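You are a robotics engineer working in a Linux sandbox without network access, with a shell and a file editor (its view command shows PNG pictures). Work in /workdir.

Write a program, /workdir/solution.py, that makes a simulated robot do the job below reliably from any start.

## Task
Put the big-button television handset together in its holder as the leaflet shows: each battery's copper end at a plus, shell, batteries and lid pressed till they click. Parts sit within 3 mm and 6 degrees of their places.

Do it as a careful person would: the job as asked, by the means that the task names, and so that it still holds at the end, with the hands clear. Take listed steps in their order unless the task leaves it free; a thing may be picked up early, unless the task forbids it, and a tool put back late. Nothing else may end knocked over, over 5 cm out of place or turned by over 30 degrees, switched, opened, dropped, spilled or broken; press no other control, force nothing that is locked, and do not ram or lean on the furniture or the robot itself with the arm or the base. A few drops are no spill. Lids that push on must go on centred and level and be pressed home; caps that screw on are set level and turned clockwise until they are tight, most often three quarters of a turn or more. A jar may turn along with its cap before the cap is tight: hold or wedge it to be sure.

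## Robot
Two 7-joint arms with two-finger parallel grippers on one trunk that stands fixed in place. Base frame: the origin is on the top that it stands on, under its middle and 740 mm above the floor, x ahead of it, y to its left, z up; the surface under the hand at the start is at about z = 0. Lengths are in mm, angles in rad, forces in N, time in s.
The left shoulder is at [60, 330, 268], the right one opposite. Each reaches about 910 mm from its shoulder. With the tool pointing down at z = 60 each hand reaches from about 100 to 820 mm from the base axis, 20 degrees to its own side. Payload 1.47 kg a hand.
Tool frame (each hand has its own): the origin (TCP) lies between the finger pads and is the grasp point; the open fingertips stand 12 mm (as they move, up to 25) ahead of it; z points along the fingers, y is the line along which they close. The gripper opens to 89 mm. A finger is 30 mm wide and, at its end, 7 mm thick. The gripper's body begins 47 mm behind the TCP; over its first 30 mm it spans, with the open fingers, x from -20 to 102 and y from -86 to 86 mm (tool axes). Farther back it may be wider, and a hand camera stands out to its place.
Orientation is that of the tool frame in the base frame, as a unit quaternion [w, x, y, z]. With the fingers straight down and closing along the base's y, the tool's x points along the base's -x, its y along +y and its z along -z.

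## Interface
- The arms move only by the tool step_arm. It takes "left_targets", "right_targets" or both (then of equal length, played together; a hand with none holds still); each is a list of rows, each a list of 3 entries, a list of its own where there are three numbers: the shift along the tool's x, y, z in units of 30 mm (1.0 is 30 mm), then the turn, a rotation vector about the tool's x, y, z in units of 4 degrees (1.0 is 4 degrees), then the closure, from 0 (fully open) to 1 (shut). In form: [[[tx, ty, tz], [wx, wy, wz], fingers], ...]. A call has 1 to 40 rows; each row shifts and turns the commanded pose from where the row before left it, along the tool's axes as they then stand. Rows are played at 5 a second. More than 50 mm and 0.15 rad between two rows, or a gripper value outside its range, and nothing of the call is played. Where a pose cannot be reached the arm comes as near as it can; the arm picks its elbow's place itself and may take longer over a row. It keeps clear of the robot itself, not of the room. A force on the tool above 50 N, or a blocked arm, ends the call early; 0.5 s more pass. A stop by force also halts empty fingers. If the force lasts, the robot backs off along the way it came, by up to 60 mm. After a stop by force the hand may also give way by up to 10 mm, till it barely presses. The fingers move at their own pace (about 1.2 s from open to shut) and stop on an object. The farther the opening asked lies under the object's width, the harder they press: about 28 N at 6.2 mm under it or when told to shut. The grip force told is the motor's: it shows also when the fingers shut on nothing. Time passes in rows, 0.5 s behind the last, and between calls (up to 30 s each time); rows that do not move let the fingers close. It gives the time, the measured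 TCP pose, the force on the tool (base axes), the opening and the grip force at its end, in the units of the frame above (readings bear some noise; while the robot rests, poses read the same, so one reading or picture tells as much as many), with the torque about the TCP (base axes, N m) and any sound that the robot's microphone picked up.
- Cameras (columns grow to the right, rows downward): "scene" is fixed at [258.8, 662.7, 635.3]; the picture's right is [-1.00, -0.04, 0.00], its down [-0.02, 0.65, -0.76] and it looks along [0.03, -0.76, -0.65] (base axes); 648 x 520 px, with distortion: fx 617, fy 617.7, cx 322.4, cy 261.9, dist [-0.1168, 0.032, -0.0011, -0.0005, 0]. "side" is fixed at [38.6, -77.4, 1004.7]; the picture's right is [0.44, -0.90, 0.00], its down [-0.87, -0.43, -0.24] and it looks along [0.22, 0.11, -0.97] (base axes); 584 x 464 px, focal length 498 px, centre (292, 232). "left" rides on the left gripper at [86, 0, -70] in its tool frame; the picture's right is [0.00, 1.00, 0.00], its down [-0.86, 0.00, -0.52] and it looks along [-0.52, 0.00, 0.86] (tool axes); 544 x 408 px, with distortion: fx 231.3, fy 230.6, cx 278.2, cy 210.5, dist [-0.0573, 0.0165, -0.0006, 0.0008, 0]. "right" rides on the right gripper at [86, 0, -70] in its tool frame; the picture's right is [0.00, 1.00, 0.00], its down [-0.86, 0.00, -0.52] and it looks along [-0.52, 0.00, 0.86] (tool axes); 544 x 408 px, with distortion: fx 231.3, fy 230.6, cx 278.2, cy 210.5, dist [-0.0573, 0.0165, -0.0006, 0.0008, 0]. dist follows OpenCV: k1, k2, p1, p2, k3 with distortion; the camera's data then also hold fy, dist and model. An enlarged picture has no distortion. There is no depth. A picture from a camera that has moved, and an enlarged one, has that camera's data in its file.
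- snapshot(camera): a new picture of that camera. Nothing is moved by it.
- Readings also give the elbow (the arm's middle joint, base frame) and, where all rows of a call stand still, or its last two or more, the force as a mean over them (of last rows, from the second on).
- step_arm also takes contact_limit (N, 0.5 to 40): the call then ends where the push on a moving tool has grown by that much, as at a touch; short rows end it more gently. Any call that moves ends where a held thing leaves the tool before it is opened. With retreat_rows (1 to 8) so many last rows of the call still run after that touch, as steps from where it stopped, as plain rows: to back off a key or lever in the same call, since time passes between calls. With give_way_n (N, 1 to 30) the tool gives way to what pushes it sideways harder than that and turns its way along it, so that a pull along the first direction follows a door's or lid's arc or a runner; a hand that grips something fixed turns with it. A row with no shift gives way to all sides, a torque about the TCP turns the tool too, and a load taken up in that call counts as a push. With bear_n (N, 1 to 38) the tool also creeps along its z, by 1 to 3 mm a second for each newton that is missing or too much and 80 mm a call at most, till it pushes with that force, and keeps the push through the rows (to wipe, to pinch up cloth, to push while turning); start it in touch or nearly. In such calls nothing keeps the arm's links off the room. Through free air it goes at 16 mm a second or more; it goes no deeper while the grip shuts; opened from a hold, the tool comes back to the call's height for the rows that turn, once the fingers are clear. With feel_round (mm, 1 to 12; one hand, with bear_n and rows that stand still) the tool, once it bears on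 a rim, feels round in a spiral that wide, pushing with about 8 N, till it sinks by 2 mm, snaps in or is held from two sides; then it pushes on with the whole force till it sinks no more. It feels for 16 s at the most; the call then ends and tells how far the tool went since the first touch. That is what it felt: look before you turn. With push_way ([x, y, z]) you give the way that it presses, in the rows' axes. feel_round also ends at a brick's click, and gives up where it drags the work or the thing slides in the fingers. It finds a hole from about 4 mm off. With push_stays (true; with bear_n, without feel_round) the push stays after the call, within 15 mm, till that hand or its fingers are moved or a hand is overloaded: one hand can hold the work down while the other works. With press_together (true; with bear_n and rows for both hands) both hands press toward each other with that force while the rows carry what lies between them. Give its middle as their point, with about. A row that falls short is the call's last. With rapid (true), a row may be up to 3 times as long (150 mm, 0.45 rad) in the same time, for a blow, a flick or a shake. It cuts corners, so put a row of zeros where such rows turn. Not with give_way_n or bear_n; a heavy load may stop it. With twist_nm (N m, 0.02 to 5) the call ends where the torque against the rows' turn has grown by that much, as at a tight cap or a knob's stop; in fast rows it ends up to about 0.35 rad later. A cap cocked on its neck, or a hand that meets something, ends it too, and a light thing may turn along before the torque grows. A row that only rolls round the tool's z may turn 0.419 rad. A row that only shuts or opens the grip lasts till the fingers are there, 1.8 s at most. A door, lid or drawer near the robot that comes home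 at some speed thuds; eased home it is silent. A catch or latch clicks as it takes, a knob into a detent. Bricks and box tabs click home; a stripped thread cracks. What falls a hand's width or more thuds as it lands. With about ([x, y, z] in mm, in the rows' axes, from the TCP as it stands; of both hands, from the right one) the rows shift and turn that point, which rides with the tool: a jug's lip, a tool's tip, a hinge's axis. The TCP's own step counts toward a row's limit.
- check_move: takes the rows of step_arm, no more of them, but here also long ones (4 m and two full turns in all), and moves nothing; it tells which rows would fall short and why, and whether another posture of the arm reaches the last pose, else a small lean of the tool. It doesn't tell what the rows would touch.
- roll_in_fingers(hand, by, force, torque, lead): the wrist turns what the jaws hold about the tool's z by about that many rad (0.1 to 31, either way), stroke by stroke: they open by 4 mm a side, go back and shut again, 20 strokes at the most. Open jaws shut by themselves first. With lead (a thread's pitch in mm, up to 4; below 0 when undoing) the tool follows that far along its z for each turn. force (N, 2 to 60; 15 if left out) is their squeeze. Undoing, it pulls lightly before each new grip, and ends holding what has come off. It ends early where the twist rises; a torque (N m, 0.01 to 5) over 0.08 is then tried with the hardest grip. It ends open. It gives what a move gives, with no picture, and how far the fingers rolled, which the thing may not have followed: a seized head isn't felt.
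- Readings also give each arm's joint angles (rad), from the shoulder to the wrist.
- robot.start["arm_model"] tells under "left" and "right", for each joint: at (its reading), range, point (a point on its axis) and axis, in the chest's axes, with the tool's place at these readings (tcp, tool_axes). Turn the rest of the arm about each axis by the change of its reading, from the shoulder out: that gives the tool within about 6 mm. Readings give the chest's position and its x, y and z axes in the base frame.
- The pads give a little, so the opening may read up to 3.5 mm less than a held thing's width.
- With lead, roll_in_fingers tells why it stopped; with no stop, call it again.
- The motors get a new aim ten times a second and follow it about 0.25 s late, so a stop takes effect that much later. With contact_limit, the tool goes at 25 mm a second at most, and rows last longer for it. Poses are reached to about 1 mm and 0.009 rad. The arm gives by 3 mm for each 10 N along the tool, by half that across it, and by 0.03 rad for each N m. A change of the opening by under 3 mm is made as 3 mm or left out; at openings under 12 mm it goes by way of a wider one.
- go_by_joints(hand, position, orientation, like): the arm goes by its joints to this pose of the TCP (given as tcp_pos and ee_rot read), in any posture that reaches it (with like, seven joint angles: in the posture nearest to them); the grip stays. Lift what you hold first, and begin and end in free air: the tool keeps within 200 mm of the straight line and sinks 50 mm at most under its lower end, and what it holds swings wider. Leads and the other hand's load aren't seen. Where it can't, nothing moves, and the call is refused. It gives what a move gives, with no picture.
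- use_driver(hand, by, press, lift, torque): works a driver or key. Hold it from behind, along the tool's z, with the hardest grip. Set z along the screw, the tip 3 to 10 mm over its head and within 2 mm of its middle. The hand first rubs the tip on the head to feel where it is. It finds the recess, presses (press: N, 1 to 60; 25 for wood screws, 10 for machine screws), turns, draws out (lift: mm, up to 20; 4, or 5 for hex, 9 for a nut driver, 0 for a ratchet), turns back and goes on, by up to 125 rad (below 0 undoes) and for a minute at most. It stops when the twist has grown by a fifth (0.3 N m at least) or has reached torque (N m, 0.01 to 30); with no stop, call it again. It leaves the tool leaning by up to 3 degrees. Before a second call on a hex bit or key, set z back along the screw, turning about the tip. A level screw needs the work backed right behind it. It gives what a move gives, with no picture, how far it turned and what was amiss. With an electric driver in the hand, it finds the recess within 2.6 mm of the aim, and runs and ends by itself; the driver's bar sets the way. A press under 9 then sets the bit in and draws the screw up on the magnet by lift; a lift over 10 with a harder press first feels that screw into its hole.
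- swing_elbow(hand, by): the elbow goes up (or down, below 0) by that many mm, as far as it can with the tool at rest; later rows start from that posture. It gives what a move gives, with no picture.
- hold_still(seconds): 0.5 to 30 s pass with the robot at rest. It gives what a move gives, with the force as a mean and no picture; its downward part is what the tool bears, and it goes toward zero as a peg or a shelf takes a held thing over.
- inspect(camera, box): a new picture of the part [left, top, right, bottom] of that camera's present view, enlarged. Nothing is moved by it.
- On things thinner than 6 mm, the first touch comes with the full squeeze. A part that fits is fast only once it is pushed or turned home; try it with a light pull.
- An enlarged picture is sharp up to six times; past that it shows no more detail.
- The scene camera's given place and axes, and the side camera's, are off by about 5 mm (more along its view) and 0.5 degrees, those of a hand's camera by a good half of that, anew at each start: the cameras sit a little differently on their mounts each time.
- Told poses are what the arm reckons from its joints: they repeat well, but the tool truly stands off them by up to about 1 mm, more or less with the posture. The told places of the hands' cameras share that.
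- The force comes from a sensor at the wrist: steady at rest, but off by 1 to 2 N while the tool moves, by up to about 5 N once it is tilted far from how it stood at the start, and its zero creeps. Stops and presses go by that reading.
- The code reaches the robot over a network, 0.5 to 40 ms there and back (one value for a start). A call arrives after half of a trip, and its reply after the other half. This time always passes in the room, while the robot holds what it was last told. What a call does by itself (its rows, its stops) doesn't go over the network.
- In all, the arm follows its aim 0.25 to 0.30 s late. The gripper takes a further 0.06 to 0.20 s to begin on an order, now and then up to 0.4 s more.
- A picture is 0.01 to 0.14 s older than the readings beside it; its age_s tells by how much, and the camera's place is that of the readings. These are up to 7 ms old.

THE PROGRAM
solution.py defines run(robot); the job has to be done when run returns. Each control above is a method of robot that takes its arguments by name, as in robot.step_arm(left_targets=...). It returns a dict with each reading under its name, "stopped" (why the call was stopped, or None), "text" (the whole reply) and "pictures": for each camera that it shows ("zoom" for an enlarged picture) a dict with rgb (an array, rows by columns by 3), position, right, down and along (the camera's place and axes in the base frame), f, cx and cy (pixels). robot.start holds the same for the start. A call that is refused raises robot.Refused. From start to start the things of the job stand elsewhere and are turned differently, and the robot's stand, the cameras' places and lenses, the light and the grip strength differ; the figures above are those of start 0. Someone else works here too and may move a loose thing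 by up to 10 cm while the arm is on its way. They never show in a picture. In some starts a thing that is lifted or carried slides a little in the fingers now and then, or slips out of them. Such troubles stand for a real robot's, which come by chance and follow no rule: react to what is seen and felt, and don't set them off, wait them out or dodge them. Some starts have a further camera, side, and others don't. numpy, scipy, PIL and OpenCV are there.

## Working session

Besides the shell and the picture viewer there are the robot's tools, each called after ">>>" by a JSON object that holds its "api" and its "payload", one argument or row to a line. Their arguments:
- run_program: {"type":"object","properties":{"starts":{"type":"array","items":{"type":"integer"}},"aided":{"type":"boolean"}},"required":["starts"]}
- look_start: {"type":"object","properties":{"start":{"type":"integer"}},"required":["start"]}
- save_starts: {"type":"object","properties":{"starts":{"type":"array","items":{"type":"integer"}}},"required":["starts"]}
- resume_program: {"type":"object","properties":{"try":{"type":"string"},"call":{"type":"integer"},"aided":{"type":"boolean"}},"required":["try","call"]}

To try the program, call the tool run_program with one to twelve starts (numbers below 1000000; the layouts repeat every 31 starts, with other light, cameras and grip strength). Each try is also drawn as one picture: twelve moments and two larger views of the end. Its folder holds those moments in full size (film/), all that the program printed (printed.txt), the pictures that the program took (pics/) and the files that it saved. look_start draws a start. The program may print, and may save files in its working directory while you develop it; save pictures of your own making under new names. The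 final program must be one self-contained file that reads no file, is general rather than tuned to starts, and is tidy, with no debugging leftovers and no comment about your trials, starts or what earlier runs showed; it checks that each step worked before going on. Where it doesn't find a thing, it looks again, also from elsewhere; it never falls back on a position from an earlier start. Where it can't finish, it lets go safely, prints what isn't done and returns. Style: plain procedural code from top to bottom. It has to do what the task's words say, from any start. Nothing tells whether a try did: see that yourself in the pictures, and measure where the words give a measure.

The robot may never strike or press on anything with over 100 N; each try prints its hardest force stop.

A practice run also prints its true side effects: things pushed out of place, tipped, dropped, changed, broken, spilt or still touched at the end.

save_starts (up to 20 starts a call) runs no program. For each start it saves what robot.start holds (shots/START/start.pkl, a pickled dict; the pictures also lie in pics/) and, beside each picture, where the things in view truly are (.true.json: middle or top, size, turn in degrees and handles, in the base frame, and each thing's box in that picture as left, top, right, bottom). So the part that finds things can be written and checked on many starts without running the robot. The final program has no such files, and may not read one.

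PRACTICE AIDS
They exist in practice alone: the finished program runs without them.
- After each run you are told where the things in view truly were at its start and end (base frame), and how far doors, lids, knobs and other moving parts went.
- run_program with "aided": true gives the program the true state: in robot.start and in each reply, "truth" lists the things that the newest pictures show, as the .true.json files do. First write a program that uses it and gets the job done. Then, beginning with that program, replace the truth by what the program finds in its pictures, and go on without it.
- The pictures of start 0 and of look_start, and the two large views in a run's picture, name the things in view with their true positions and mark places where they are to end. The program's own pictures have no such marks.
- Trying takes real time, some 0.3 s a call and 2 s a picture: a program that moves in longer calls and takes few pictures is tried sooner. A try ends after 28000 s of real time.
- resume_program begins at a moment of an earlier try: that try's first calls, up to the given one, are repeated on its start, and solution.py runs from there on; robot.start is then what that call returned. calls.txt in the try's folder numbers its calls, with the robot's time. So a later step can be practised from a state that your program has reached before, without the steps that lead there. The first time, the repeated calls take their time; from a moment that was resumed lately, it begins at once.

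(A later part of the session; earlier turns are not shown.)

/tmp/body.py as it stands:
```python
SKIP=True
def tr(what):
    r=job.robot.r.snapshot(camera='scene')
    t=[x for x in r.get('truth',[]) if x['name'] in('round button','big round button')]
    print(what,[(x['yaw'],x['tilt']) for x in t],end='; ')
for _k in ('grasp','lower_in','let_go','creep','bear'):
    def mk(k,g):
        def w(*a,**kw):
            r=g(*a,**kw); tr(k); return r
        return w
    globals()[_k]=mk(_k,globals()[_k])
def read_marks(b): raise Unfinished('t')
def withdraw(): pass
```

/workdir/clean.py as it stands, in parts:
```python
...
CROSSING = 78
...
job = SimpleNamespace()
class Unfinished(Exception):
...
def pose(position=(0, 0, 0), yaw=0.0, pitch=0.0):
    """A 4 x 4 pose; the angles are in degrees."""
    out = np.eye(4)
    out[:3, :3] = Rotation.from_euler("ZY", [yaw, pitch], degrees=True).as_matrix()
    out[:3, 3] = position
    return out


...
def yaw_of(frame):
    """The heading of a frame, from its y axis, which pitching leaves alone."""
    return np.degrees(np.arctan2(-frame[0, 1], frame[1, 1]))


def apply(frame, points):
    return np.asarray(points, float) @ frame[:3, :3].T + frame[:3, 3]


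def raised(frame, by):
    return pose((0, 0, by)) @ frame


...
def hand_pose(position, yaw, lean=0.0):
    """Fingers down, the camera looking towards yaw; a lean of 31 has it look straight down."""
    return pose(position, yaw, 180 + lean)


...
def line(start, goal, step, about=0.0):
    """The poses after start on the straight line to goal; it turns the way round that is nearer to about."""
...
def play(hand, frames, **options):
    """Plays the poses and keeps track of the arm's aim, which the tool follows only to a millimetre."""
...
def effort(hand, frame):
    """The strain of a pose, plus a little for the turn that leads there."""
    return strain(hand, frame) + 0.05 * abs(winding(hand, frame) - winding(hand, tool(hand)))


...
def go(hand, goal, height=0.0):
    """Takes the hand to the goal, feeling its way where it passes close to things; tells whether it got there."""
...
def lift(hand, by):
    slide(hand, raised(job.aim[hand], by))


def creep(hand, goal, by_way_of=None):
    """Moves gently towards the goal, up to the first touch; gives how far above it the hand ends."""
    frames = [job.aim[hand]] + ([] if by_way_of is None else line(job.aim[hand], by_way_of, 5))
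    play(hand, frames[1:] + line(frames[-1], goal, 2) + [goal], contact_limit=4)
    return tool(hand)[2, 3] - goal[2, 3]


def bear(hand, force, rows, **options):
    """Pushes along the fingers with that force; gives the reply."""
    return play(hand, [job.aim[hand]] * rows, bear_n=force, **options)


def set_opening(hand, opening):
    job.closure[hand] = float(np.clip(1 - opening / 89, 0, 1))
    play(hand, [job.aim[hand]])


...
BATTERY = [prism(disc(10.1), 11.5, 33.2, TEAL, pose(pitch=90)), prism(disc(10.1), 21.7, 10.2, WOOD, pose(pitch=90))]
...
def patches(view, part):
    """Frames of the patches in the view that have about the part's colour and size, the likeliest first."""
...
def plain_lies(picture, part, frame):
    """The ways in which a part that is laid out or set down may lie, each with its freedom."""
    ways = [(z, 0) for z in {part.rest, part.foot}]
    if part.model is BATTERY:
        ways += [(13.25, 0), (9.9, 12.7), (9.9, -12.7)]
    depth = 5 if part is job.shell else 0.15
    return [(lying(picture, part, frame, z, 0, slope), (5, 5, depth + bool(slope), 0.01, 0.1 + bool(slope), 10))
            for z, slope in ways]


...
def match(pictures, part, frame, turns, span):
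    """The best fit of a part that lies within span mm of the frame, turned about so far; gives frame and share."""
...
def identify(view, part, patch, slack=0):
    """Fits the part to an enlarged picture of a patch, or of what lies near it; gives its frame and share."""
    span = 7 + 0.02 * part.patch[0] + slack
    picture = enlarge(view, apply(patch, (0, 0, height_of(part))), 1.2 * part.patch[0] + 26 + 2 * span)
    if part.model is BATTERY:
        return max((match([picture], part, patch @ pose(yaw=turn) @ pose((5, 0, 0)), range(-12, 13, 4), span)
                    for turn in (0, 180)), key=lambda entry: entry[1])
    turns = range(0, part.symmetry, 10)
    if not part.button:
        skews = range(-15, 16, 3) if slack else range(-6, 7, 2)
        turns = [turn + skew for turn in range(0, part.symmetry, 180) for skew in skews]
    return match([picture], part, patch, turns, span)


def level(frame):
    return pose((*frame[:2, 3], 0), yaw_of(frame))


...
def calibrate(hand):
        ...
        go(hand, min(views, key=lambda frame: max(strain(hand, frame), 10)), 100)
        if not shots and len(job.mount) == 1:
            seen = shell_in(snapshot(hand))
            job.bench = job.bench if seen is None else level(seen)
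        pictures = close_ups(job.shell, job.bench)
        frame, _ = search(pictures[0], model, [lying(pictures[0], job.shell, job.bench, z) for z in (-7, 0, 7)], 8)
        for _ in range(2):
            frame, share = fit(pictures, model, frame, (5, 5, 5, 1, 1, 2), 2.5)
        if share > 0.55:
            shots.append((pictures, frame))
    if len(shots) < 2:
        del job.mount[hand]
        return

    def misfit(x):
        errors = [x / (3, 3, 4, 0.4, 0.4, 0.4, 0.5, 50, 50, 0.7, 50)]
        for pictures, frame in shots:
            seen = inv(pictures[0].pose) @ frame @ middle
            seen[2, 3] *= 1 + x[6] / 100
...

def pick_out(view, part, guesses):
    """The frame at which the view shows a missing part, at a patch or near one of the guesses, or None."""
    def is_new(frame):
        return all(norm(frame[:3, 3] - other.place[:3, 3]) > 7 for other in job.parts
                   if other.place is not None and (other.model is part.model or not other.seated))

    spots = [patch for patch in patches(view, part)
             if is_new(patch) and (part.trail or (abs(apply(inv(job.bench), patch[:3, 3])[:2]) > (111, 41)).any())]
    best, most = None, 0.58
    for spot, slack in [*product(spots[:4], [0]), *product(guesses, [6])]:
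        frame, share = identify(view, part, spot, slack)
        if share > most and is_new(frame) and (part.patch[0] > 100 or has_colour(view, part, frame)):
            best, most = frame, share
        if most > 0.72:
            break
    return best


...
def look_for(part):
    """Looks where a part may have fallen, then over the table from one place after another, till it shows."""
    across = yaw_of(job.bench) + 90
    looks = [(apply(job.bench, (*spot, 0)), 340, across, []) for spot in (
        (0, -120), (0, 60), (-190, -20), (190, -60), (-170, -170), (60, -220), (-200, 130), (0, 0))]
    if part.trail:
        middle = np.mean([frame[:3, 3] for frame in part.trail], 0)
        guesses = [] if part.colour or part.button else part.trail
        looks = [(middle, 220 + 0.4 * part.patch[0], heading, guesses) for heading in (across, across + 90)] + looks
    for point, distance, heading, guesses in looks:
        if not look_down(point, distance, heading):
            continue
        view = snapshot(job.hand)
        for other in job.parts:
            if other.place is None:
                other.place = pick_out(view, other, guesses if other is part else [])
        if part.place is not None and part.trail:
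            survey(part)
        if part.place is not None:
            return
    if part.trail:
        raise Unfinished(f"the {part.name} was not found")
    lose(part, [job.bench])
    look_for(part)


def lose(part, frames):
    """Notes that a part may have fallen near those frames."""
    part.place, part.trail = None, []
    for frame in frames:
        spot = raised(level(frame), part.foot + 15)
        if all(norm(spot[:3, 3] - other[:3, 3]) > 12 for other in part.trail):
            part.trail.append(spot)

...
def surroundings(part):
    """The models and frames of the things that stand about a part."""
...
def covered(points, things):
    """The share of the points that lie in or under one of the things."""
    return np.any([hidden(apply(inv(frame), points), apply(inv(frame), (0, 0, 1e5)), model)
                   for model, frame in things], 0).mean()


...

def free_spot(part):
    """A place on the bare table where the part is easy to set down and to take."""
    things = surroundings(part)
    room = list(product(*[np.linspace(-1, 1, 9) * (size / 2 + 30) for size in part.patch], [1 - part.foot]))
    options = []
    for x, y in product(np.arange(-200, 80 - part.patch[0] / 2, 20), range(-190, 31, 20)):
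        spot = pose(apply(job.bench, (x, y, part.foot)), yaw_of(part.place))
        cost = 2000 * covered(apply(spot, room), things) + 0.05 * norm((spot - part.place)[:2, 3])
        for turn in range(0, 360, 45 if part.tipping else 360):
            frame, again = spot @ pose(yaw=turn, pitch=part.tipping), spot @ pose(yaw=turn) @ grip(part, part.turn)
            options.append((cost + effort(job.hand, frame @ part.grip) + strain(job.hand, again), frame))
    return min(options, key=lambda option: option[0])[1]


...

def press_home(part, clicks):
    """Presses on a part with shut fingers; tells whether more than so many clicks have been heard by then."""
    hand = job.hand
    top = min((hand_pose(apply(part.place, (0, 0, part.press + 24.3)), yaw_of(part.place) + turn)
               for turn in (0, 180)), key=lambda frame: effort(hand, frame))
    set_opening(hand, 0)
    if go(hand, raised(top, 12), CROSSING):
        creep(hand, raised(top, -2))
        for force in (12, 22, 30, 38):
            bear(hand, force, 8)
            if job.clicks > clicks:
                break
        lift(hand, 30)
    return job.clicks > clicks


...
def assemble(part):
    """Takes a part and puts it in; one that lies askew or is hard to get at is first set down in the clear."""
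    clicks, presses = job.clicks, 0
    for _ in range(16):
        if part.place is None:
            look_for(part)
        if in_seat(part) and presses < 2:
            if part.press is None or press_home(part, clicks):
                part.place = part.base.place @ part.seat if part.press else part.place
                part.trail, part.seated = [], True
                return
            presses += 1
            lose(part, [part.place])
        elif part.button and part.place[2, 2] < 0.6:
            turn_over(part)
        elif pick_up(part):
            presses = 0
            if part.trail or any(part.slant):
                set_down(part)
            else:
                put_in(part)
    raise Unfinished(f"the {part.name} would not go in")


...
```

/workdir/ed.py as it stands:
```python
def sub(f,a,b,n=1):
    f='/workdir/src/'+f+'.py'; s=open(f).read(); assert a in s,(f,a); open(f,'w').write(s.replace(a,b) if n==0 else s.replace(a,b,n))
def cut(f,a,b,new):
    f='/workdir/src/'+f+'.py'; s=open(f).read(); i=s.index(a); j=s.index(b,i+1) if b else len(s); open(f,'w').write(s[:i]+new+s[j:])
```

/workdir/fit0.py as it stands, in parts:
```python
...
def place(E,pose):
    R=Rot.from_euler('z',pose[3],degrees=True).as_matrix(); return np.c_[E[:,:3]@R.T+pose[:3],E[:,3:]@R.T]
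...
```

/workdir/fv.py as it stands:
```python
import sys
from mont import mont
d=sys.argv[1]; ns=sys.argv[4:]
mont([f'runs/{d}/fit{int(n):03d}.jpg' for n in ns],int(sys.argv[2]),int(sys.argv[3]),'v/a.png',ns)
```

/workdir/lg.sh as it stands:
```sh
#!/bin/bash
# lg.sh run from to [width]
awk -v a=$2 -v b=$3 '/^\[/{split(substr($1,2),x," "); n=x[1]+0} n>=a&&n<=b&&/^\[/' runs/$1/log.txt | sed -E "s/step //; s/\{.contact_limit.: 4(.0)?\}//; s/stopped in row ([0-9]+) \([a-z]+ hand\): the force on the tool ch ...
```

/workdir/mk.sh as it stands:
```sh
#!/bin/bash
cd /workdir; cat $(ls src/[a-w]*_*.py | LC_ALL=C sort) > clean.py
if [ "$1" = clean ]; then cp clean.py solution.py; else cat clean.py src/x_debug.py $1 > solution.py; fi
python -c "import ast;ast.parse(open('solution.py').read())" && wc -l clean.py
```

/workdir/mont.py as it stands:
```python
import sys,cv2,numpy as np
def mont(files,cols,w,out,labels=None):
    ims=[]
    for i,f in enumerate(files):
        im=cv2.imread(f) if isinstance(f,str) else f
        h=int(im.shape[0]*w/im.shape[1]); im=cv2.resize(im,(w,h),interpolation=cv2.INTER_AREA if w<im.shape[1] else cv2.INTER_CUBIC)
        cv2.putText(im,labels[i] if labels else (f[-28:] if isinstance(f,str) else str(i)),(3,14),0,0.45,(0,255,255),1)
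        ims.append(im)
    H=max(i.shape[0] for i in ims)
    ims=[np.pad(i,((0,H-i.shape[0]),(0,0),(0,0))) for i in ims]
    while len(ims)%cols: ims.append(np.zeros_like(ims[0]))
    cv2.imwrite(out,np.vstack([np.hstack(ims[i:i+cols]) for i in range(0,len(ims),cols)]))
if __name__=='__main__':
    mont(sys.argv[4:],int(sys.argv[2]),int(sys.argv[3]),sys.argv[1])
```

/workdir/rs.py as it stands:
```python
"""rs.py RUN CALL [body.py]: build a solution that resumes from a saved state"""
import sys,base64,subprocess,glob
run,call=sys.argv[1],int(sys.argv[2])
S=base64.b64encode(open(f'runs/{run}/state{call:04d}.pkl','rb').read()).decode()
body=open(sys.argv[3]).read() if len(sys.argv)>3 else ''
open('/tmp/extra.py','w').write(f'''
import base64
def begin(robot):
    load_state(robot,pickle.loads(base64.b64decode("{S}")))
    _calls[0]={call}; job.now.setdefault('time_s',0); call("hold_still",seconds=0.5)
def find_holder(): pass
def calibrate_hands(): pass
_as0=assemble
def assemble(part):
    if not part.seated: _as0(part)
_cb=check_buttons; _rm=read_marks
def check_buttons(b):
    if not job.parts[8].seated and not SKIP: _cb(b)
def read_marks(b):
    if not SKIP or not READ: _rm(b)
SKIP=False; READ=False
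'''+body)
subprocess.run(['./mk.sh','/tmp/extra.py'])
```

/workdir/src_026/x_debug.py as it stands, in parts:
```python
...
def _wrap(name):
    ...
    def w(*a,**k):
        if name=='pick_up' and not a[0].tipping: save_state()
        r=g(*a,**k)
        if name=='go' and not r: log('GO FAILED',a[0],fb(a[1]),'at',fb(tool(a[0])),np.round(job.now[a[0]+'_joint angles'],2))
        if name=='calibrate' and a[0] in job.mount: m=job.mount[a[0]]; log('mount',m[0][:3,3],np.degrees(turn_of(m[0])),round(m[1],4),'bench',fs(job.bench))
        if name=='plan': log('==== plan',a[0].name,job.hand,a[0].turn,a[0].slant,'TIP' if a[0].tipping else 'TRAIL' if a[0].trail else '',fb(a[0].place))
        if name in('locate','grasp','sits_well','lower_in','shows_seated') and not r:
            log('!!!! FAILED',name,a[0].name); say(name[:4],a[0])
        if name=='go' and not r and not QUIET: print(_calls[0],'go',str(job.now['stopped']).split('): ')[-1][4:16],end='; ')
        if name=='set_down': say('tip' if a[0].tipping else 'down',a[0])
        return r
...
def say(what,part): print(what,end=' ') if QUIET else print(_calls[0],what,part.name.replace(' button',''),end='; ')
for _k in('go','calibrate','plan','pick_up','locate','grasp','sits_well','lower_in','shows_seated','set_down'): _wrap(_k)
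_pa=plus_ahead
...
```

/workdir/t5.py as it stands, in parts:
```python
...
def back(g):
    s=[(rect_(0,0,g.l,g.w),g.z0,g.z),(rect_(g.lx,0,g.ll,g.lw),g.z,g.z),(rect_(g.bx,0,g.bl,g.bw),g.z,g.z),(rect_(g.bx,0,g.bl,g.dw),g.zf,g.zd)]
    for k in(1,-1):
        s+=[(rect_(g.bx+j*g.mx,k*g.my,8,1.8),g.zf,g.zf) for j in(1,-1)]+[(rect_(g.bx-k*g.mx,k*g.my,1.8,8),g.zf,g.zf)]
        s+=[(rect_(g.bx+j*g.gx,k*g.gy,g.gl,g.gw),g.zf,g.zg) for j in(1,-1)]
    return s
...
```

View /workdir/v/a.png

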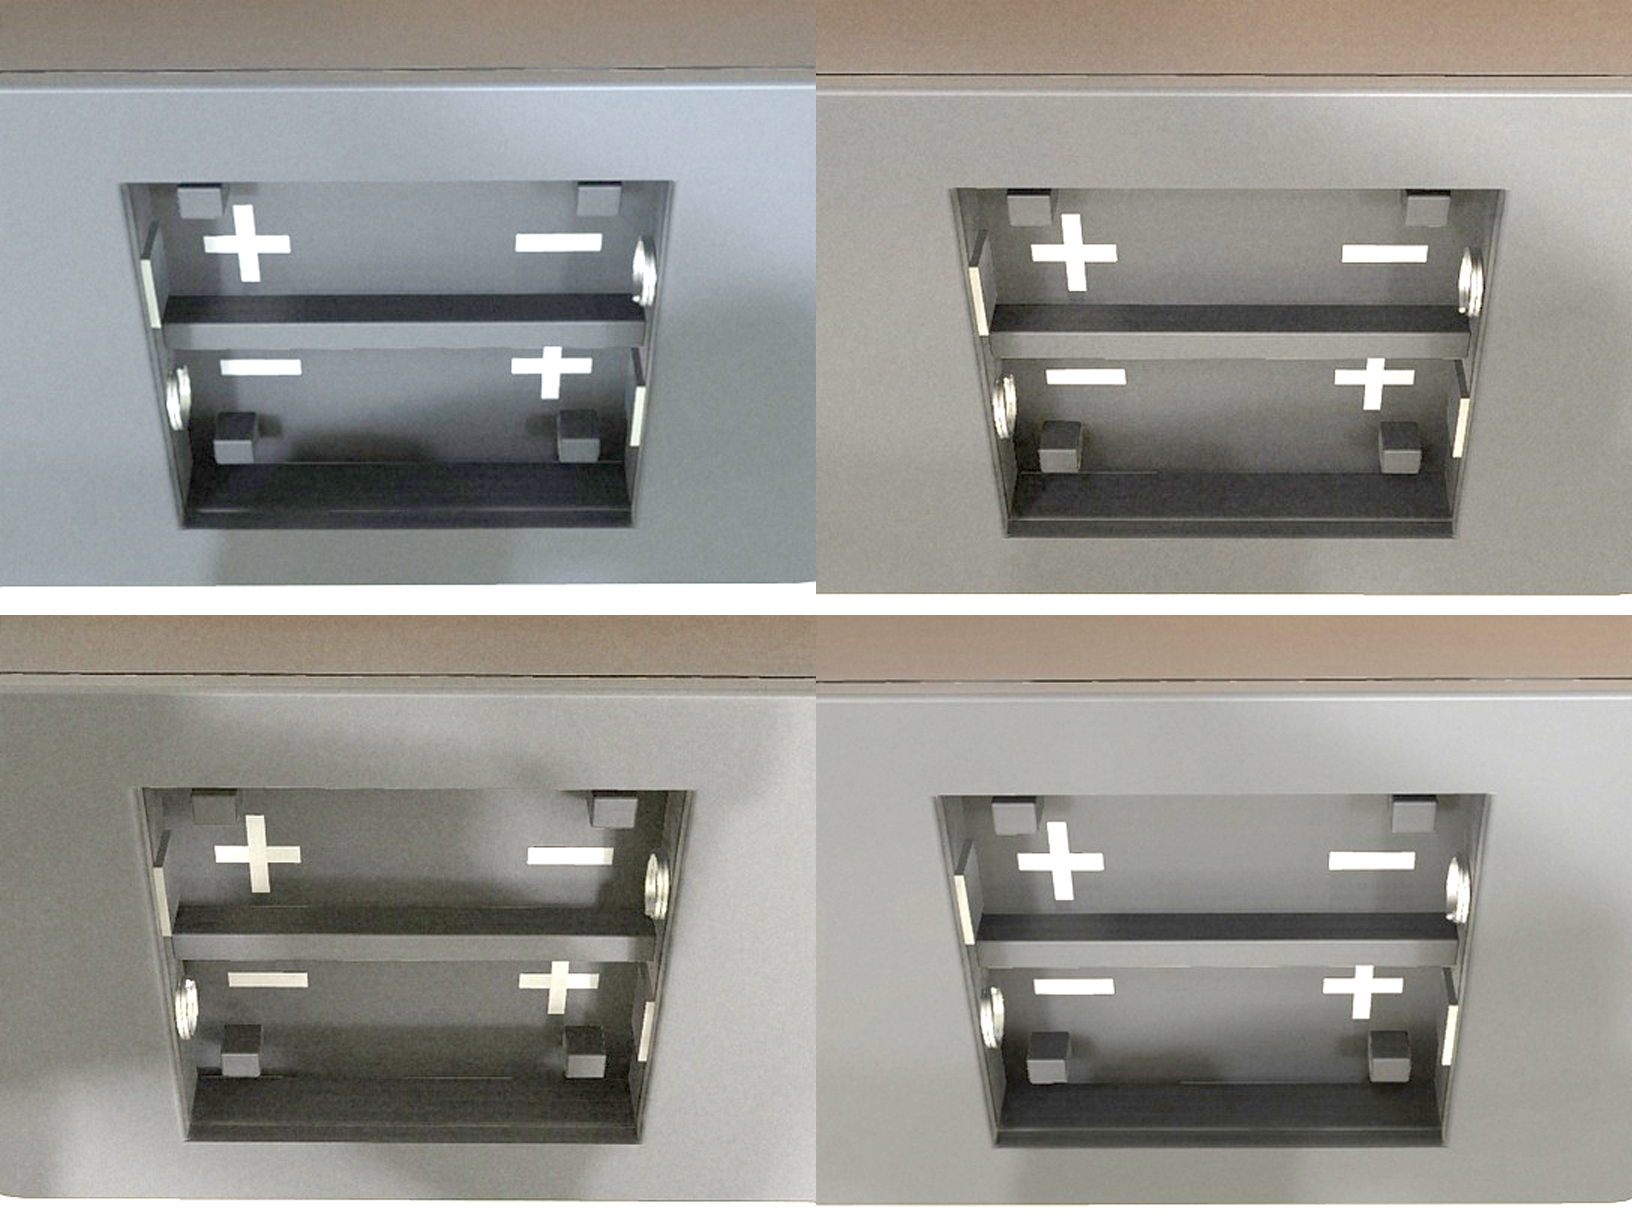

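```bash
cd /workdir; ./lg.sh 031_start32 415 510 170 | grep -v "set_opening\|slide/\|l go\|r go"; echo; ./lg.sh 031_start48 209 310 130 | grep  "plan\|creep\|identify"
```

```text
[415 562s] #### DROP battery lid 26.39117595410084 (-24.61,4.96,55.95 y178.53 t-0.0,-0.0)
[415 562s] GO FAILED right (-50.53,-0.56,75.98 y-0.05 t0.0,-0.0) at (-50.67,-0.16,75.59 y-0.08 t-0.1,0.1) [ 1.16 0.4 -0.19 1.98 0.1 0.76 -0.66]
[421 568s] fit#128 shows_seated LID 0.00 (-49.68,-1.16,42.94 y-179.45 t0.0,0.0) d (-0.40,0.60,-0.00 y0.60 t0.0,0.0)
[421 568s] !!!! FAILED shows_seated battery lid
[425 571s] fit#129 identify* LID 0.45 (29.72,32.43,29.55 y179.81 t-0.6,22.9) d (-13.06,-19.68,10.86 y3.51 t-0.6,22.9)
[426 571s] fit#130 identify* LID 0.62 (-16.13,-0.29,12.51 y172.23 t2.8,-39.6) d (9.31,9.60,-6.18 y-5.28 t2.8,-39.6)
[427 571s] fit#131 identify* LID 0.61 (-11.69,16.60,53.26 y174.44 t1.8,-19.6) d (-16.28,-12.80,34.57 y-4.29 t1.8,-19.6)
[428 571s] fit#132 identify* LID 0.62 (-45.49,-0.82,38.84 y179.81 t-1.1,32.2) d (-4.59,0.25,20.15 y-0.14 t-1.1,32.2)
[431 583s] fit#133 identify* LID 0.57 (-42.51,7.16,49.57 y177.22 t5.8,23.5) d (-3.25,-1.04,13.27 y-2.60 t8.9,-8.6)
[432 583s] ==== plan battery lid right 180 (0, 11, 0) TRAIL (-42.51,7.16,49.57 y177.22 t5.8,23.5)
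[434 592s] r creep/grasp 14 (-51.05,16.14,68.79 y-2.80 t5.9,-23.5) F [-0.6 -0.5 0. ] o 58.4 J0.9,0.6,-0.1 
[435 594s] !!!! FAILED grasp battery lid
[441 602s] fit#134 identify* LID 0.86 (-8.04,1.77,51.64 y163.53 t2.3,-7.3) d (14.50,-25.60,33.85 y-2.01 t2.3,-7.3)
[444 605s] fit#135 identify* LID 0.89 (-7.88,1.94,51.46 y163.69 t1.9,-7.3) d (-0.11,-0.19,-0.20 y0.16 t-0.3,0.0)
[445 605s] ==== plan battery lid right 90 (0, 0, 0) TRAIL (-7.88,1.94,51.46 y163.69 t1.9,-7.3)
[447 612s] r creep/grasp 14 (-7.97,-0.42,70.29 y-106.09 t7.3,-1.8) F [-0.3 -0.3 0. ] o 68.6 J1.4,0.3,-0.4 
[452 620s] r creep/set_down 11 (40.38,-110.19,23.79 y-106.18 t-0.0,-0.1) F [-0.5 -0.2 0.4] o 54.8 J1.5,0.2,-0.4 TOUCH 9
[455 623s] ==== plan battery lid right 180 (0, 0, 0) (40.34,-110.29,3.70 y163.69 t0.0,0.0)
[457 627s] fit#136 measure_base BACK 0.37 (-0.30,0.83,22.95 y-0.31 t-0.0,-0.0) d (0.28,1.44,0.00 y-0.26 t-0.0,-0.0)
[459 628s] fit#137 locate LID 0.91 (40.33,-110.48,3.75 y163.64 t-0.0,-0.0) d (-0.04,0.19,0.05 y-0.05 t-0.0,-0.0)
[460 632s] r creep/grasp 14 (40.38,-110.19,25.89 y-16.34 t0.1,0.1) F [-0.6 -0.2 0. ] o 58.7 J1.3,0.2,-0.2 
[463 637s] fit#138 sits_well LID 0.60 (-50.08,-0.21,53.76 y179.84 t-0.0,-0.0) d (-0.32,-0.15,0.01 y0.00 t-0.0,-0.0)
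[464 638s] r creep/lower_in 7 (-50.57,0.14,74.79 y-0.16 t0.1,-0.1) F [-0.7 -0.3 1.3] o 44.9 J1.2,0.4,-0.2 TOUCH 3
[465 649s] r bear/lower_in 5 (-49.98,-3.46,72.89 y2.36 t-0.7,0.7) F [-1.2 -0.9 1.9] o 44.9 J1.2,0.4,-0.2 {'bear_n': 6, 'feel_round': 3} stopped in row 5 (right hand): it 
[465 649s] !!!! FAILED lower_in battery lid
[469 657s] r creep/set_down 11 (39.78,-110.09,26.19 y-16.50 t-0.2,0.1) F [-0.4 -0.5 0.3] o 44.9 J1.3,0.2,-0.2 TOUCH 9
[472 659s] ==== plan battery lid right 180 (0, 0, 0) (39.85,-110.11,3.70 y163.64 t0.0,0.0)
[474 661s] fit#139 measure_base BACK 0.44 (0.38,-0.68,22.95 y0.01 t-0.0,-0.0) d (0.96,-0.07,0.00 y0.07 t-0.0,0.0)
[476 662s] fit#140 locate LID 0.94 (40.35,-110.13,3.74 y163.54 t-0.0,-0.0) d (-0.49,-0.12,0.04 y-0.11 t-0.0,-0.0)
[477 666s] r creep/grasp 14 (40.58,-110.19,25.59 y-16.18 t0.3,-0.0) F [-0.4 -0.4 0.2] o 58.7 J1.2,0.2,-0.1 
[480 671s] fit#141 sits_well LID 0.54 (-49.97,-0.76,53.36 y-179.96 t0.1,0.1) d (0.06,-0.03,0.02 y0.04 t-0.0,0.0)
[481 672s] r creep/lower_in 7 (-49.87,-0.66,73.89 y0.00 t0.1,-0.1) F [-1. -0.5 0.8] o 44.9 J1.2,0.4,-0.2 TOUCH 3
[482 680s] r bear/lower_in 5 (-50.58,-7.46,68.09 y-1.38 t0.1,-0.7) F [-0.6 -1.1 1. ] o 44.9 J1.2,0.4,-0.2 {'bear_n': 6, 'feel_round': 3} stopped in row 5 (right hand): it
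[482 680s] !!!! FAILED lower_in battery lid
[486 688s] r creep/set_down 11 (39.78,-110.29,25.49 y-16.34 t0.0,0.3) F [-0.6 -0.5 0.3] o 44.9 J1.3,0.2,-0.2 TOUCH 9
[489 690s] ==== plan battery lid right 180 (0, 0, 0) (39.67,-110.25,3.70 y163.54 t0.0,0.0)
[491 692s] fit#142 measure_base BACK 1.00 (-0.80,-0.78,22.95 y-0.12 t-0.0,-0.0) d (-1.18,-0.10,0.00 y-0.14 t0.0,0.0)
[493 693s] fit#143 locate LID 0.81 (39.46,-110.13,3.71 y163.56 t0.0,-0.0) d (0.24,-0.06,0.01 y0.03 t0.0,-0.0)
[494 697s] r creep/grasp 13 (38.98,-109.38,26.19 y-16.50 t-0.0,-0.2) F [-0.4 -0.4 0.2] o 58.7 J1.2,0.2,-0.1 
[497 701s] fit#144 sits_well LID 0.65 (-50.58,-0.90,54.02 y179.78 t0.0,-0.1) d (-0.06,-0.13,0.01 y0.02 t-0.1,-0.0)
[498 703s] r creep/lower_in 7 (-50.57,-0.76,68.19 y-0.24 t0.0,0.2) F [-0.3 -1.6 -0.1] o 44.9 J1.1,0.4,-0.2 TOUCH 6
[499 710s] r bear/lower_in 5 (-48.67,-0.16,66.99 y-0.40 t0.8,-0.0) F [-0.5 0.3 0.8] o 44.9 J1.1,0.4,-0.1 {'bear_n': 6, 'feel_round': 3} stopped in row 5 (right hand): it 
[503 714s] fit#145 shows_seated LID 0.74 (-49.03,-0.53,43.01 y179.46 t0.0,0.0) d (-1.27,-0.14,0.06 y-0.42 t0.0,0.0)
[506 719s] r creep/press_home 9 (-49.07,-0.56,72.99 y-0.40 t0.1,0.1) F [-0.1 -0.2 1. ] o 0.0 J1.1,0.4,-0.1 TOUCH 8
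[507 721s] r bear/press_home 8 (-50.27,0.14,71.59 y-0.40 t0.1,0.1) F [-3.2 -4.8 13. ] o 0.0 J1.1,0.4,-0.1 {'bear_n': 12} {'heard': 'snap'}
[510 732s] GO FAILED right (746.94,-200.31,299.99 y-15.08 t-0.0,0.0) at (744.05,-203.17,305.89 y-15.61 t-0.3,0.0) [ 0.59 -1.47 -0.82 2.07 -1.06 2.15 -1.58]

[220 260s] fit#78 identify* BACK 0.58 (2.23,-0.76,0.11 y-179.96 t0.0,-0.0) d (-2.05,2.17,-0.04 y-0.56 t0.0,-0.0)
[221 260s] fit#79 identify* BACK 0.90 (-18.94,-82.15,0.16 y2.23 t-0.0,-0.0) d (0.16,1.73,0.01 y179.60 t-0.0,-0.0)
[224 268s] fit#80 identify* BACK 0.94 (-18.76,-82.86,0.08 y2.22 t-0.0,0.0) d (0.15,-0.72,-0.08 y-0.01 t0.0,0.0)
[225 268s] ==== plan back shell right 0 (0, 0, 0) (-18.76,-82.86,0.08 y2.22 t-0.0,0.0)
[232 279s] r creep/grasp 13 (-18.76,-83.34,32.45 y2.16 t-0.0,0.3) F [-0.9 -1.1 0.4] o 69.6 J-0.4,0.3,0.2 TOUCH 12
[238 286s] fit#83 identify* BACK 0.65 (2.19,1.71,0.13 y0.10 t-0.0,0.0) d (-2.00,0.12,-0.02 y179.67 t-0.0,0.0)
[239 286s] fit#84 identify* BACK 0.95 (-18.82,-82.04,0.15 y2.27 t0.0,-0.0) d (11.37,5.18,-0.01 y-177.77 t0.0,-0.0)
[242 293s] fit#85 identify* BACK 0.91 (-18.90,-82.25,0.04 y2.22 t0.0,0.0) d (-0.09,-0.20,-0.11 y-0.05 t0.0,0.0)
[243 293s] ==== plan back shell right 0 (35, 11, 0) (-18.90,-82.25,0.04 y2.22 t0.0,0.0)
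[250 305s] r creep/grasp 13 (-12.82,-82.64,44.85 y2.49 t35.0,-0.1) F [-1.5 -0.5 1. ] o 69.6 J-0.7,0.6,0.5 TOUCH 11
[257 313s] fit#88 identify* BACK 0.65 (-1.32,1.68,0.13 y0.03 t-0.0,0.0) d (1.71,-0.29,-0.02 y179.77 t-0.0,0.0)
[258 313s] fit#89 identify* BACK 0.95 (-18.67,-82.12,0.17 y2.29 t-0.0,-0.0) d (-0.54,4.82,0.02 y179.59 t-0.0,-0.0)
[261 321s] fit#90 identify* BACK 0.92 (-19.02,-82.61,0.11 y2.25 t-0.0,0.0) d (-0.37,-0.47,-0.06 y-0.04 t0.0,0.0)
[262 321s] ==== plan back shell right 0 (22, 11, 0) (-19.02,-82.61,0.11 y2.25 t-0.0,0.0)
[269 332s] r creep/grasp 14 (-17.63,-83.20,43.75 y2.22 t22.1,-0.1) F [-1.3 -0.7 -0.5] o 69.2 J-0.7,0.5,0.6 TOUCH 10
[276 340s] fit#93 identify* BACK 0.66 (-1.69,1.58,0.13 y0.08 t-0.0,0.0) d (1.71,-0.14,-0.02 y179.95 t-0.0,0.0)
[277 340s] fit#94 identify* BACK 0.95 (-18.89,-82.21,0.20 y2.28 t-0.0,-0.0) d (-0.37,5.03,0.04 y179.26 t-0.0,-0.0)
[280 348s] fit#95 identify* BACK 0.90 (-18.99,-82.48,0.04 y2.20 t0.0,0.0) d (-0.11,-0.27,-0.16 y-0.08 t0.0,0.0)
[281 348s] ==== plan back shell right 180 (-22, -11, 0) (-18.99,-82.48,0.04 y2.20 t0.0,0.0)
[288 360s] r creep/grasp 14 (-21.73,-82.92,35.45 y-177.78 t-21.8,0.1) F [-0.8 -1.3 0.6] o 70.0 J-0.5,0.4,0.3 
[293 368s] r creep/set_down 11 (-21.38,-110.42,35.55 y-177.68 t-22.0,0.1) F [0.1 0.3 0.3] o 56.0 J-0.5,0.4,0.3 TOUCH 10
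[296 371s] ==== plan back shell right 180 (0, 0, 0) (-19.21,-110.33,0.00 y2.35 t0.0,0.0)
[303 378s] r creep/grasp 14 (-18.56,-110.71,27.95 y-177.47 t0.1,-0.0) F [ 0. 0.3 -0.2] o 70.4 J-0.4,0.2,0.2 
[308 385s] r creep/lower_in 10 (0.86,0.44,52.55 y-179.43 t0.1,-0.0) F [-0.3 0.4 0.2] o 56.0 J-0.3,0.4,0.3 TOUCH 10
```

```bash
cd /workdir; rm -f v/a.png; python fv.py 031_start32 3 600 133 134 136 138 139 142
```

```text
(no output)
```

View /workdir/v/a.png

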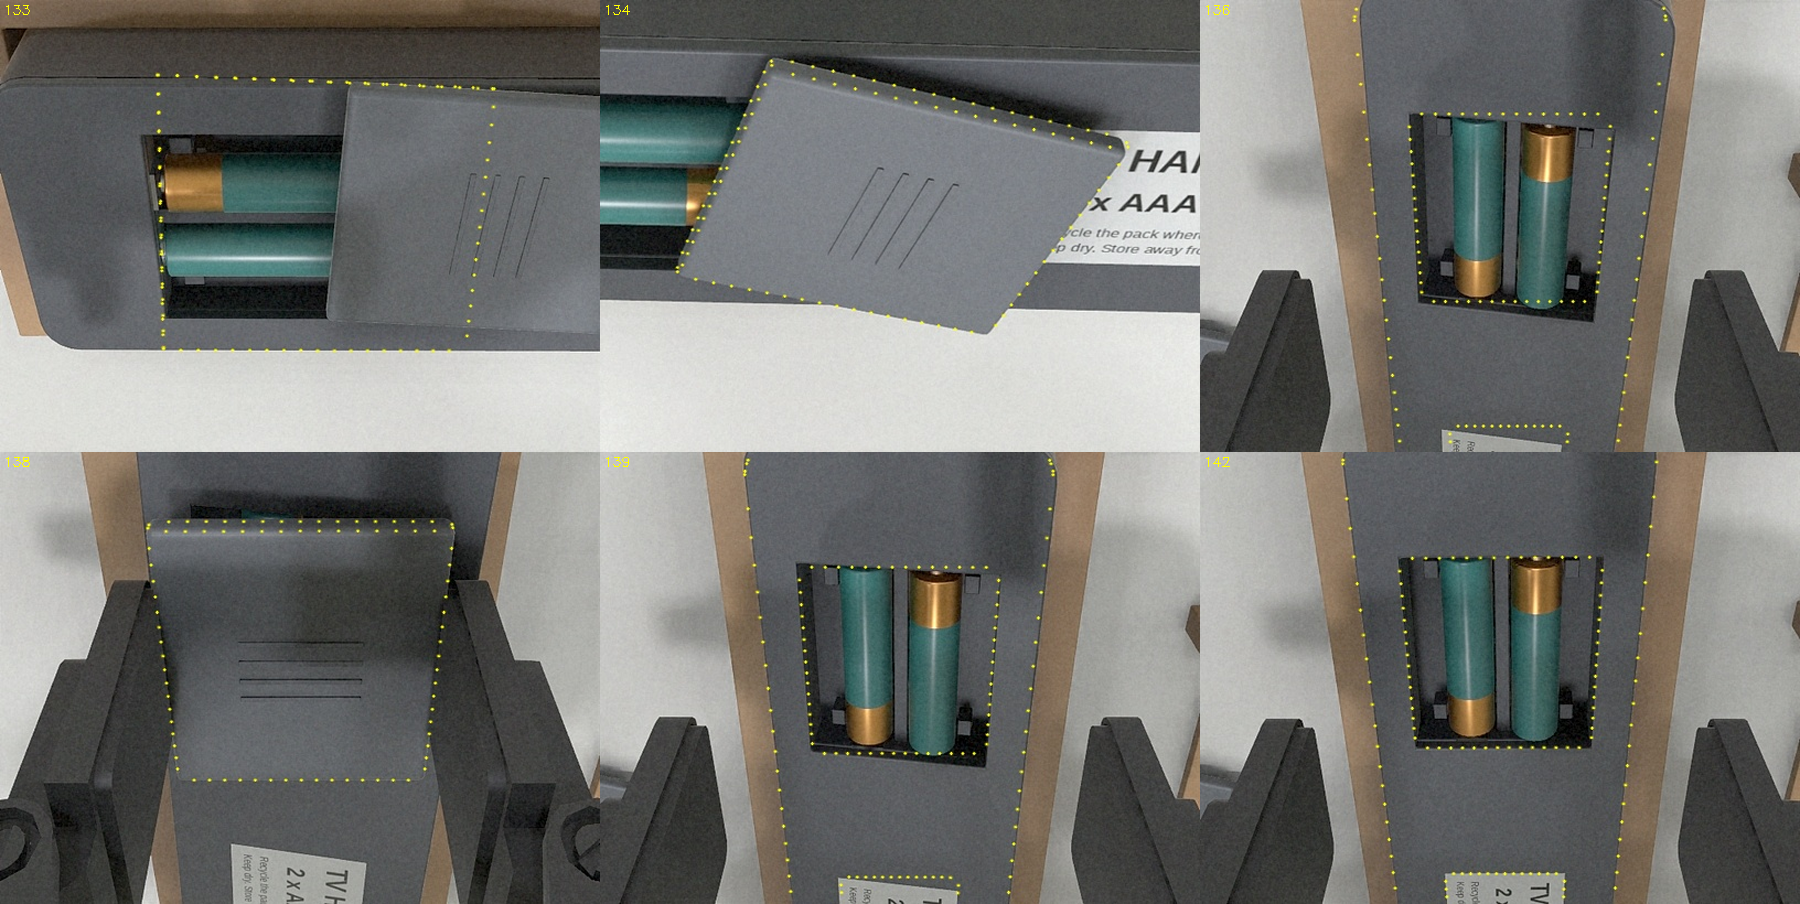

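```bash
cd /workdir; for m in LID BACK BOARD; do echo $m plain; grep -h "identify $m\|locate $m" runs/02[1-7]_*/log.txt runs/031*/log.txt | awk '{print $6}' | sort -n | tr '\n' ' ' | cut -c1-420; echo; done; grep -h "identify\* \(LID\|BACK\|BOARD\)" runs/0[123]*/log.txt | awk '{print $5,$6,$7,$8,$9}' | sort | awk '$2>0.45' | awk '$1!="BACK" || $2<0.85'
```

```text
LID plain
0.48 0.49 0.51 0.59 0.66 0.66 0.69 0.70 0.73 0.73 0.77 0.78 0.78 0.78 0.80 0.80 0.80 0.81 0.81 0.81 0.82 0.82 0.82 0.82 0.82 0.82 0.83 0.83 0.83 0.84 0.84 0.84 0.85 0.85 0.86 0.86 0.86 0.87 0.88 0.88 0.89 0.91 0.91 0.92 0.92 0.92 0.94 0.97 0.98 0.99 1.00 

BACK plain
0.62 0.74 0.77 0.80 0.84 0.85 0.86 0.86 0.86 0.87 0.88 0.88 0.88 0.88 0.89 0.89 0.89 0.89 0.89 0.89 0.90 0.90 0.91 0.91 0.91 0.92 0.92 0.94 0.94 0.94 0.94 0.94 0.94 0.95 0.95 0.95 0.96 0.96 0.96 0.97 0.97 0.97 0.97 0.97 0.97 0.97 0.97 0.97 0.97 0.98 0.98 0.98 0.98 0.98 0.98 0.98 0.98 0.99 0.99 0.99 0.99 0.99 0.99 0.99 0.99 0.99 0.99 0.99 1.00 1.00 

BOARD plain
0.19 0.75 0.77 0.81 0.81 0.88 0.88 0.88 0.89 0.90 0.90 0.92 0.92 0.92 0.92 0.93 0.93 0.94 0.94 0.94 0.94 0.94 0.95 0.95 0.95 0.95 0.95 0.95 0.95 0.96 0.96 0.96 0.96 0.96 0.96 0.96 0.96 0.96 0.97 0.97 0.97 0.97 0.97 0.97 0.97 0.97 0.97 0.97 0.98 0.98 0.98 0.98 0.98 0.99 

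BACK 0.50 (0.29,0.03,4.19 y179.57 t-1.1,-4.6)
BACK 0.56 (-0.64,1.15,0.12 y-0.22 t0.0,-0.0)
BACK 0.58 (2.23,-0.76,0.11 y-179.96 t0.0,-0.0)
BACK 0.59 (-0.67,-1.35,0.09 y-179.98 t0.0,-0.0)
BACK 0.65 (-1.32,1.68,0.13 y0.03 t-0.0,0.0)
BACK 0.65 (2.19,1.71,0.13 y0.10 t-0.0,0.0)
BACK 0.66 (-1.69,1.58,0.13 y0.08 t-0.0,0.0)
BACK 0.84 (-0.05,0.15,25.47 y0.09 t-0.8,0.2)
BACK 0.84 (-3.37,0.36,24.35 y0.25 t0.0,-4.6)
BOARD 0.85 (-13.00,60.00,11.32 y0.94 t-0.3,-27.7)
BOARD 0.90 (7.47,53.77,17.03 y1.19 t-0.3,-13.8)
BOARD 0.91 (-12.74,60.06,11.29 y0.49 t-0.2,-27.8)
BOARD 0.91 (2.23,61.89,16.63 y2.20 t-3.6,-27.2)
BOARD 0.92 (-0.06,-1.55,29.61 y-0.83 t1.7,-0.7)
BOARD 0.92 (59.13,113.91,11.90 y-0.62 t-0.0,0.0)
BOARD 0.92 (7.87,53.50,17.06 y1.03 t-0.2,-13.8)
BOARD 0.93 (0.49,1.37,29.83 y-0.17 t-0.6,5.4)
BOARD 0.93 (0.84,-1.40,30.78 y0.21 t-1.6,3.7)
BOARD 0.93 (0.90,-0.88,29.82 y-0.10 t-0.5,5.7)
BOARD 0.93 (18.99,50.01,17.43 y12.04 t-4.7,-24.4)
BOARD 0.94 (3.45,72.86,7.80 y1.81 t1.0,18.2)
BOARD 0.95 (14.17,89.28,12.00 y-2.29 t0.0,0.0)
BOARD 0.95 (14.68,88.92,12.02 y-2.29 t-0.0,-0.0)
BOARD 0.96 (59.15,113.75,11.97 y-0.61 t-0.0,0.0)
BOARD 0.97 (10.54,72.13,12.07 y-2.36 t-0.0,0.0)
BOARD 0.98 (10.15,72.25,12.13 y-2.40 t-0.0,-0.0)
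LID 0.57 (-42.51,7.16,49.57 y177.22 t5.8,23.5)
LID 0.61 (-11.69,16.60,53.26 y174.44 t1.8,-19.6)
LID 0.62 (-16.13,-0.29,12.51 y172.23 t2.8,-39.6)
LID 0.62 (-45.49,-0.82,38.84 y179.81 t-1.1,32.2)
LID 0.67 (165.19,-51.72,18.87 y-174.31 t-1.0,12.0)
LID 0.80 (164.90,-52.34,19.65 y-174.24 t-1.0,6.9)
LID 0.86 (-8.04,1.77,51.64 y163.53 t2.3,-7.3)
LID 0.89 (-7.88,1.94,51.46 y163.69 t1.9,-7.3)
LID 0.89 (9.44,1.08,48.06 y-178.89 t-0.2,-0.2)
LID 0.89 (9.64,0.71,48.30 y-178.95 t-0.1,-0.1)
```

```bash
cd /workdir; python - <<'E'
from ed import *
sub('f_look','''        if share > 0.55:
            part.place = frame
''','''        if share > (0.55 if part.button else 0.7):
            part.place = frame
''')
sub('f_look','raised(level(frame), part.foot + 15)','raised(level(frame), part.foot + (40 if job.back.seated else 15))')
sub('f_look','guesses = [] if part.colour or part.button else part.trail','guesses = [] if part.button else part.trail')
cut('e_find','''    if part.model is BATTERY:
        return max((match''',None,'''    turns = range(0, part.symmetry, 10)
    if part.model is BATTERY and not slack:
        return max((match([picture], part, patch @ pose(yaw=turn) @ pose((5, 0, 0)), range(-12, 13, 4), span)
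                    for turn in (0, 180)), key=lambda entry: entry[1])
    if not (part.button or part.model is BATTERY):
        skews = range(-15, 16, 3) if slack else range(-6, 7, 2)
        turns = [turn + skew for turn in range(0, part.symmetry, 180) for skew in skews]
    return match([picture], part, patch, turns, span)
''')
cut('g_work','def press_home(part, clicks):',None,'''def touch(part, x, z):
    """Sets shut fingertips down on a part, x along it and z up it at the deepest; tells whether the hand got there."""
    hand = job.hand
    goal = min((hand_pose(apply(part.place, (x, 0, z)) + (0, 0, 24.3), yaw_of(part.place) + turn)
                for turn in (0, 180)), key=lambda frame: effort(hand, frame))
    set_opening(hand, 0)
    if not go(hand, raised(goal, 16), CROSSING):
        return False
    creep(hand, goal)
    return True


def press_home(part, clicks):
    """Presses on a part with shut fingers; tells whether more than so many clicks have been heard by then."""
    if touch(part, 0, part.press - 2):
        for force in (12, 22, 30, 38):
            bear(job.hand, force, 8)
            if job.clicks > clicks:
                break
        lift(job.hand, 30)
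    return job.clicks > clicks


def drag(part):
    """Draws a part that is hemmed in a little way into the clear; the back shell is drawn by its battery bay."""
    things, room = surroundings(part), apply(part.place, room_for(part))
    way = min((pose(yaw=angle)[:3, 0] for angle in range(0, 360, 30)),
              key=lambda way: covered(room + 30 * way, things))
    if touch(part, *((-49.5, 10) if part is job.back else (0, 0))):
        start = raised(job.aim[job.hand], -1)
        play(job.hand, line(start, pose(30 * way) @ start, 3), contact_limit=12)
        lift(job.hand, 30)
    part.failed.clear()
    lose(part, [part.place, pose(30 * way) @ part.place])

''')
sub('g_work','''def free_spot(part):
    """A place on the bare table where the part is easy to set down and to take."""
    things = surroundings(part)
    room = list(product(*[np.linspace(-1, 1, 9) * (size / 2 + 30) for size in part.patch], [1 - part.foot]))
    options = []
''','''def room_for(part):
    """Points just above the ground, in a part's frame, that cover it and the room for the fingers round it."""
    return list(product(*[np.linspace(-1, 1, 9) * (size / 2 + 30) for size in part.patch], [1 - part.foot]))


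def free_spot(part):
    """A place on the bare table where the part is easy to set down and to take."""
    things, room, options = surroundings(part), room_for(part), []
''')
sub('h_main','''        elif part.button and part.place[2, 2] < 0.6:
''','''        elif len(part.failed) > (1 if part is job.back else 3):
            drag(part)
        elif part.button and part.place[2, 2] < 0.6:
''')
E
./mk.sh; ls runs/031_start39/state* runs/031_start48/state* runs/031_start32/state* | xargs -n1 basename | tr '\n' ' '
```

```text
1281 clean.py
state0056.pkl state0071.pkl state0084.pkl state0105.pkl state0118.pkl state0133.pkl state0146.pkl state0159.pkl state0183.pkl state0208.pkl state0218.pkl state0236.pkl state0266.pkl state0293.pkl state0324.pkl state0335.pkl state0354.pkl state0377.pkl state0387.pkl state0406.pkl state0431.pkl state0444.pkl state0454.pkl state0471.pkl state0488.pkl state0055.pkl state0071.pkl state0084.pkl state0097.pkl state0110.pkl state0123.pkl state0136.pkl state0150.pkl state0173.pkl state0198.pkl state0217.pkl state0242.pkl state0259.pkl state0276.pkl state0294.pkl state0311.pkl state0328.pkl state0346.pkl state0364.pkl state0381.pkl state0399.pkl state0418.pkl state0438.pkl state0456.pkl state0473.pkl state0490.pkl state0037.pkl state0050.pkl state0063.pkl state0076.pkl state0089.pkl state0103.pkl state0117.pkl state0131.pkl state0155.pkl state0180.pkl state0198.pkl state0224.pkl state0242.pkl state0261.pkl state0280.pkl state0295.pkl state0322.pkl state0345.pkl state0356.pkl state0375.pkl 
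```

```bash
cd /workdir; python - <<'E'
from ed import *
sub('g_work','''    part.failed.clear()
    lose(part, [part.place, pose(30 * way) @ part.place])
''','''    part.failed.append(part.failed[-1])
    lose(part, [part.place, pose(30 * way) @ part.place])
''')
sub('h_main','elif len(part.failed) > (1 if part is job.back else 3):','elif len(part.failed) % 4 == 3 and off_holder(part.place):')
sub('f_look','''    spots = [patch for patch in patches(view, part)
             if is_new(patch) and (part.trail or (abs(apply(inv(job.bench), patch[:3, 3])[:2]) > (111, 41)).any())]
''','''    spots = [patch for patch in patches(view, part) if is_new(patch) and (part.trail or off_holder(patch))]
''')
sub('f_look','''def pick_out(view''','''def off_holder(frame):
    return (abs(apply(inv(job.bench), frame[:3, 3])[:2]) > (111, 41)).any()


def pick_out(view''')
sub('x_debug',"'shows_seated','set_down'): _wrap","'shows_seated','set_down','drag'): _wrap")
sub('x_debug',"        if name=='set_down': say(","        if name=='drag': say('drag',a[0])\n        if name=='set_down': say(")
E
python rs.py 031_start39 276
```

```text
1284 clean.py
```

>>> {"api": "resume_program", "payload": {
  "try": "031_start39",
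  "call": 276
}}

```text
start 39: the program ran to its end; ended at 529 s after 135 calls; force stops 0; side effects: none; picture: runs/032_start39/film.png
truly, at the start (base frame, mm): round button middle [477.0, 231.0, 8.0], turned -91.0 degrees; rocker button middle [221.0, 202.0, 8.0], turned -123.0 degrees; rocker button middle [265.0, 279.0, 8.0], turned -64.0 degrees; big round button middle [242.0, 142.0, 8.0], turned -58.0 degrees; square button middle [426.0, 262.0, 8.0], turned -82.0 degrees; square button middle [283.0, 66.0, 8.0], turned -39.0 degrees; square button middle [397.0, 219.0, 8.0], turned -52.0 degrees; square button middle [318.0, 229.0, 8.0], turned 37.0 degrees; circuit board middle [445.0, 47.0, 17.0], turned -91.0 degrees; handset back shell middle [139.0, 91.0, 10.0], turned -93.0 degrees; copper-ended battery middle [257.0, -49.0, 5.0], turned 151.0 degrees; copper-ended battery middle [364.0, -165.0, 13.0], turned -83.0 degrees; battery lid middle [428.0, -157.0, 18.0], turned -83.0 degrees; handset front shell middle [355.0, 60.0, 24.0], turned -90.0 degrees; ribbed rest middle [445.0, 47.0, 6.0], turned -91.0 degrees; battery rest middle [378.0, -163.0, 9.0], turned -83.0 degrees
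truly, at the end (base frame, mm): round button middle [366.0, -13.0, 19.0], turned -90.0 degrees; rocker button middle [342.0, 20.0, 19.0], turned -90.0 degrees; rocker button middle [368.0, 20.0, 19.0], turned -90.0 degrees; big round button middle [355.0, 58.0, 19.0], turned -89.0 degrees; square button middle [368.0, 91.0, 19.0], turned -90.0 degrees; square button middle [342.0, 90.0, 19.0], turned 0.0 degrees; square button middle [368.0, 119.0, 19.0], turned -89.0 degrees; square button middle [342.0, 118.0, 19.0], turned -1.0 degrees; circuit board middle [355.0, 61.0, 32.0], turned -90.0 degrees; handset back shell middle [355.0, 60.0, 33.0], turned -90.0 degrees; copper-ended battery middle [348.0, 109.0, 37.0], turned -89.0 degrees; copper-ended battery middle [362.0, 109.0, 37.0], turned 90.0 degrees; battery lid middle [355.0, 109.0, 43.0], turned -90.0 degrees
285 gras back shell; 300 drag back shell; 323 down back shell; The handset is put together.
```

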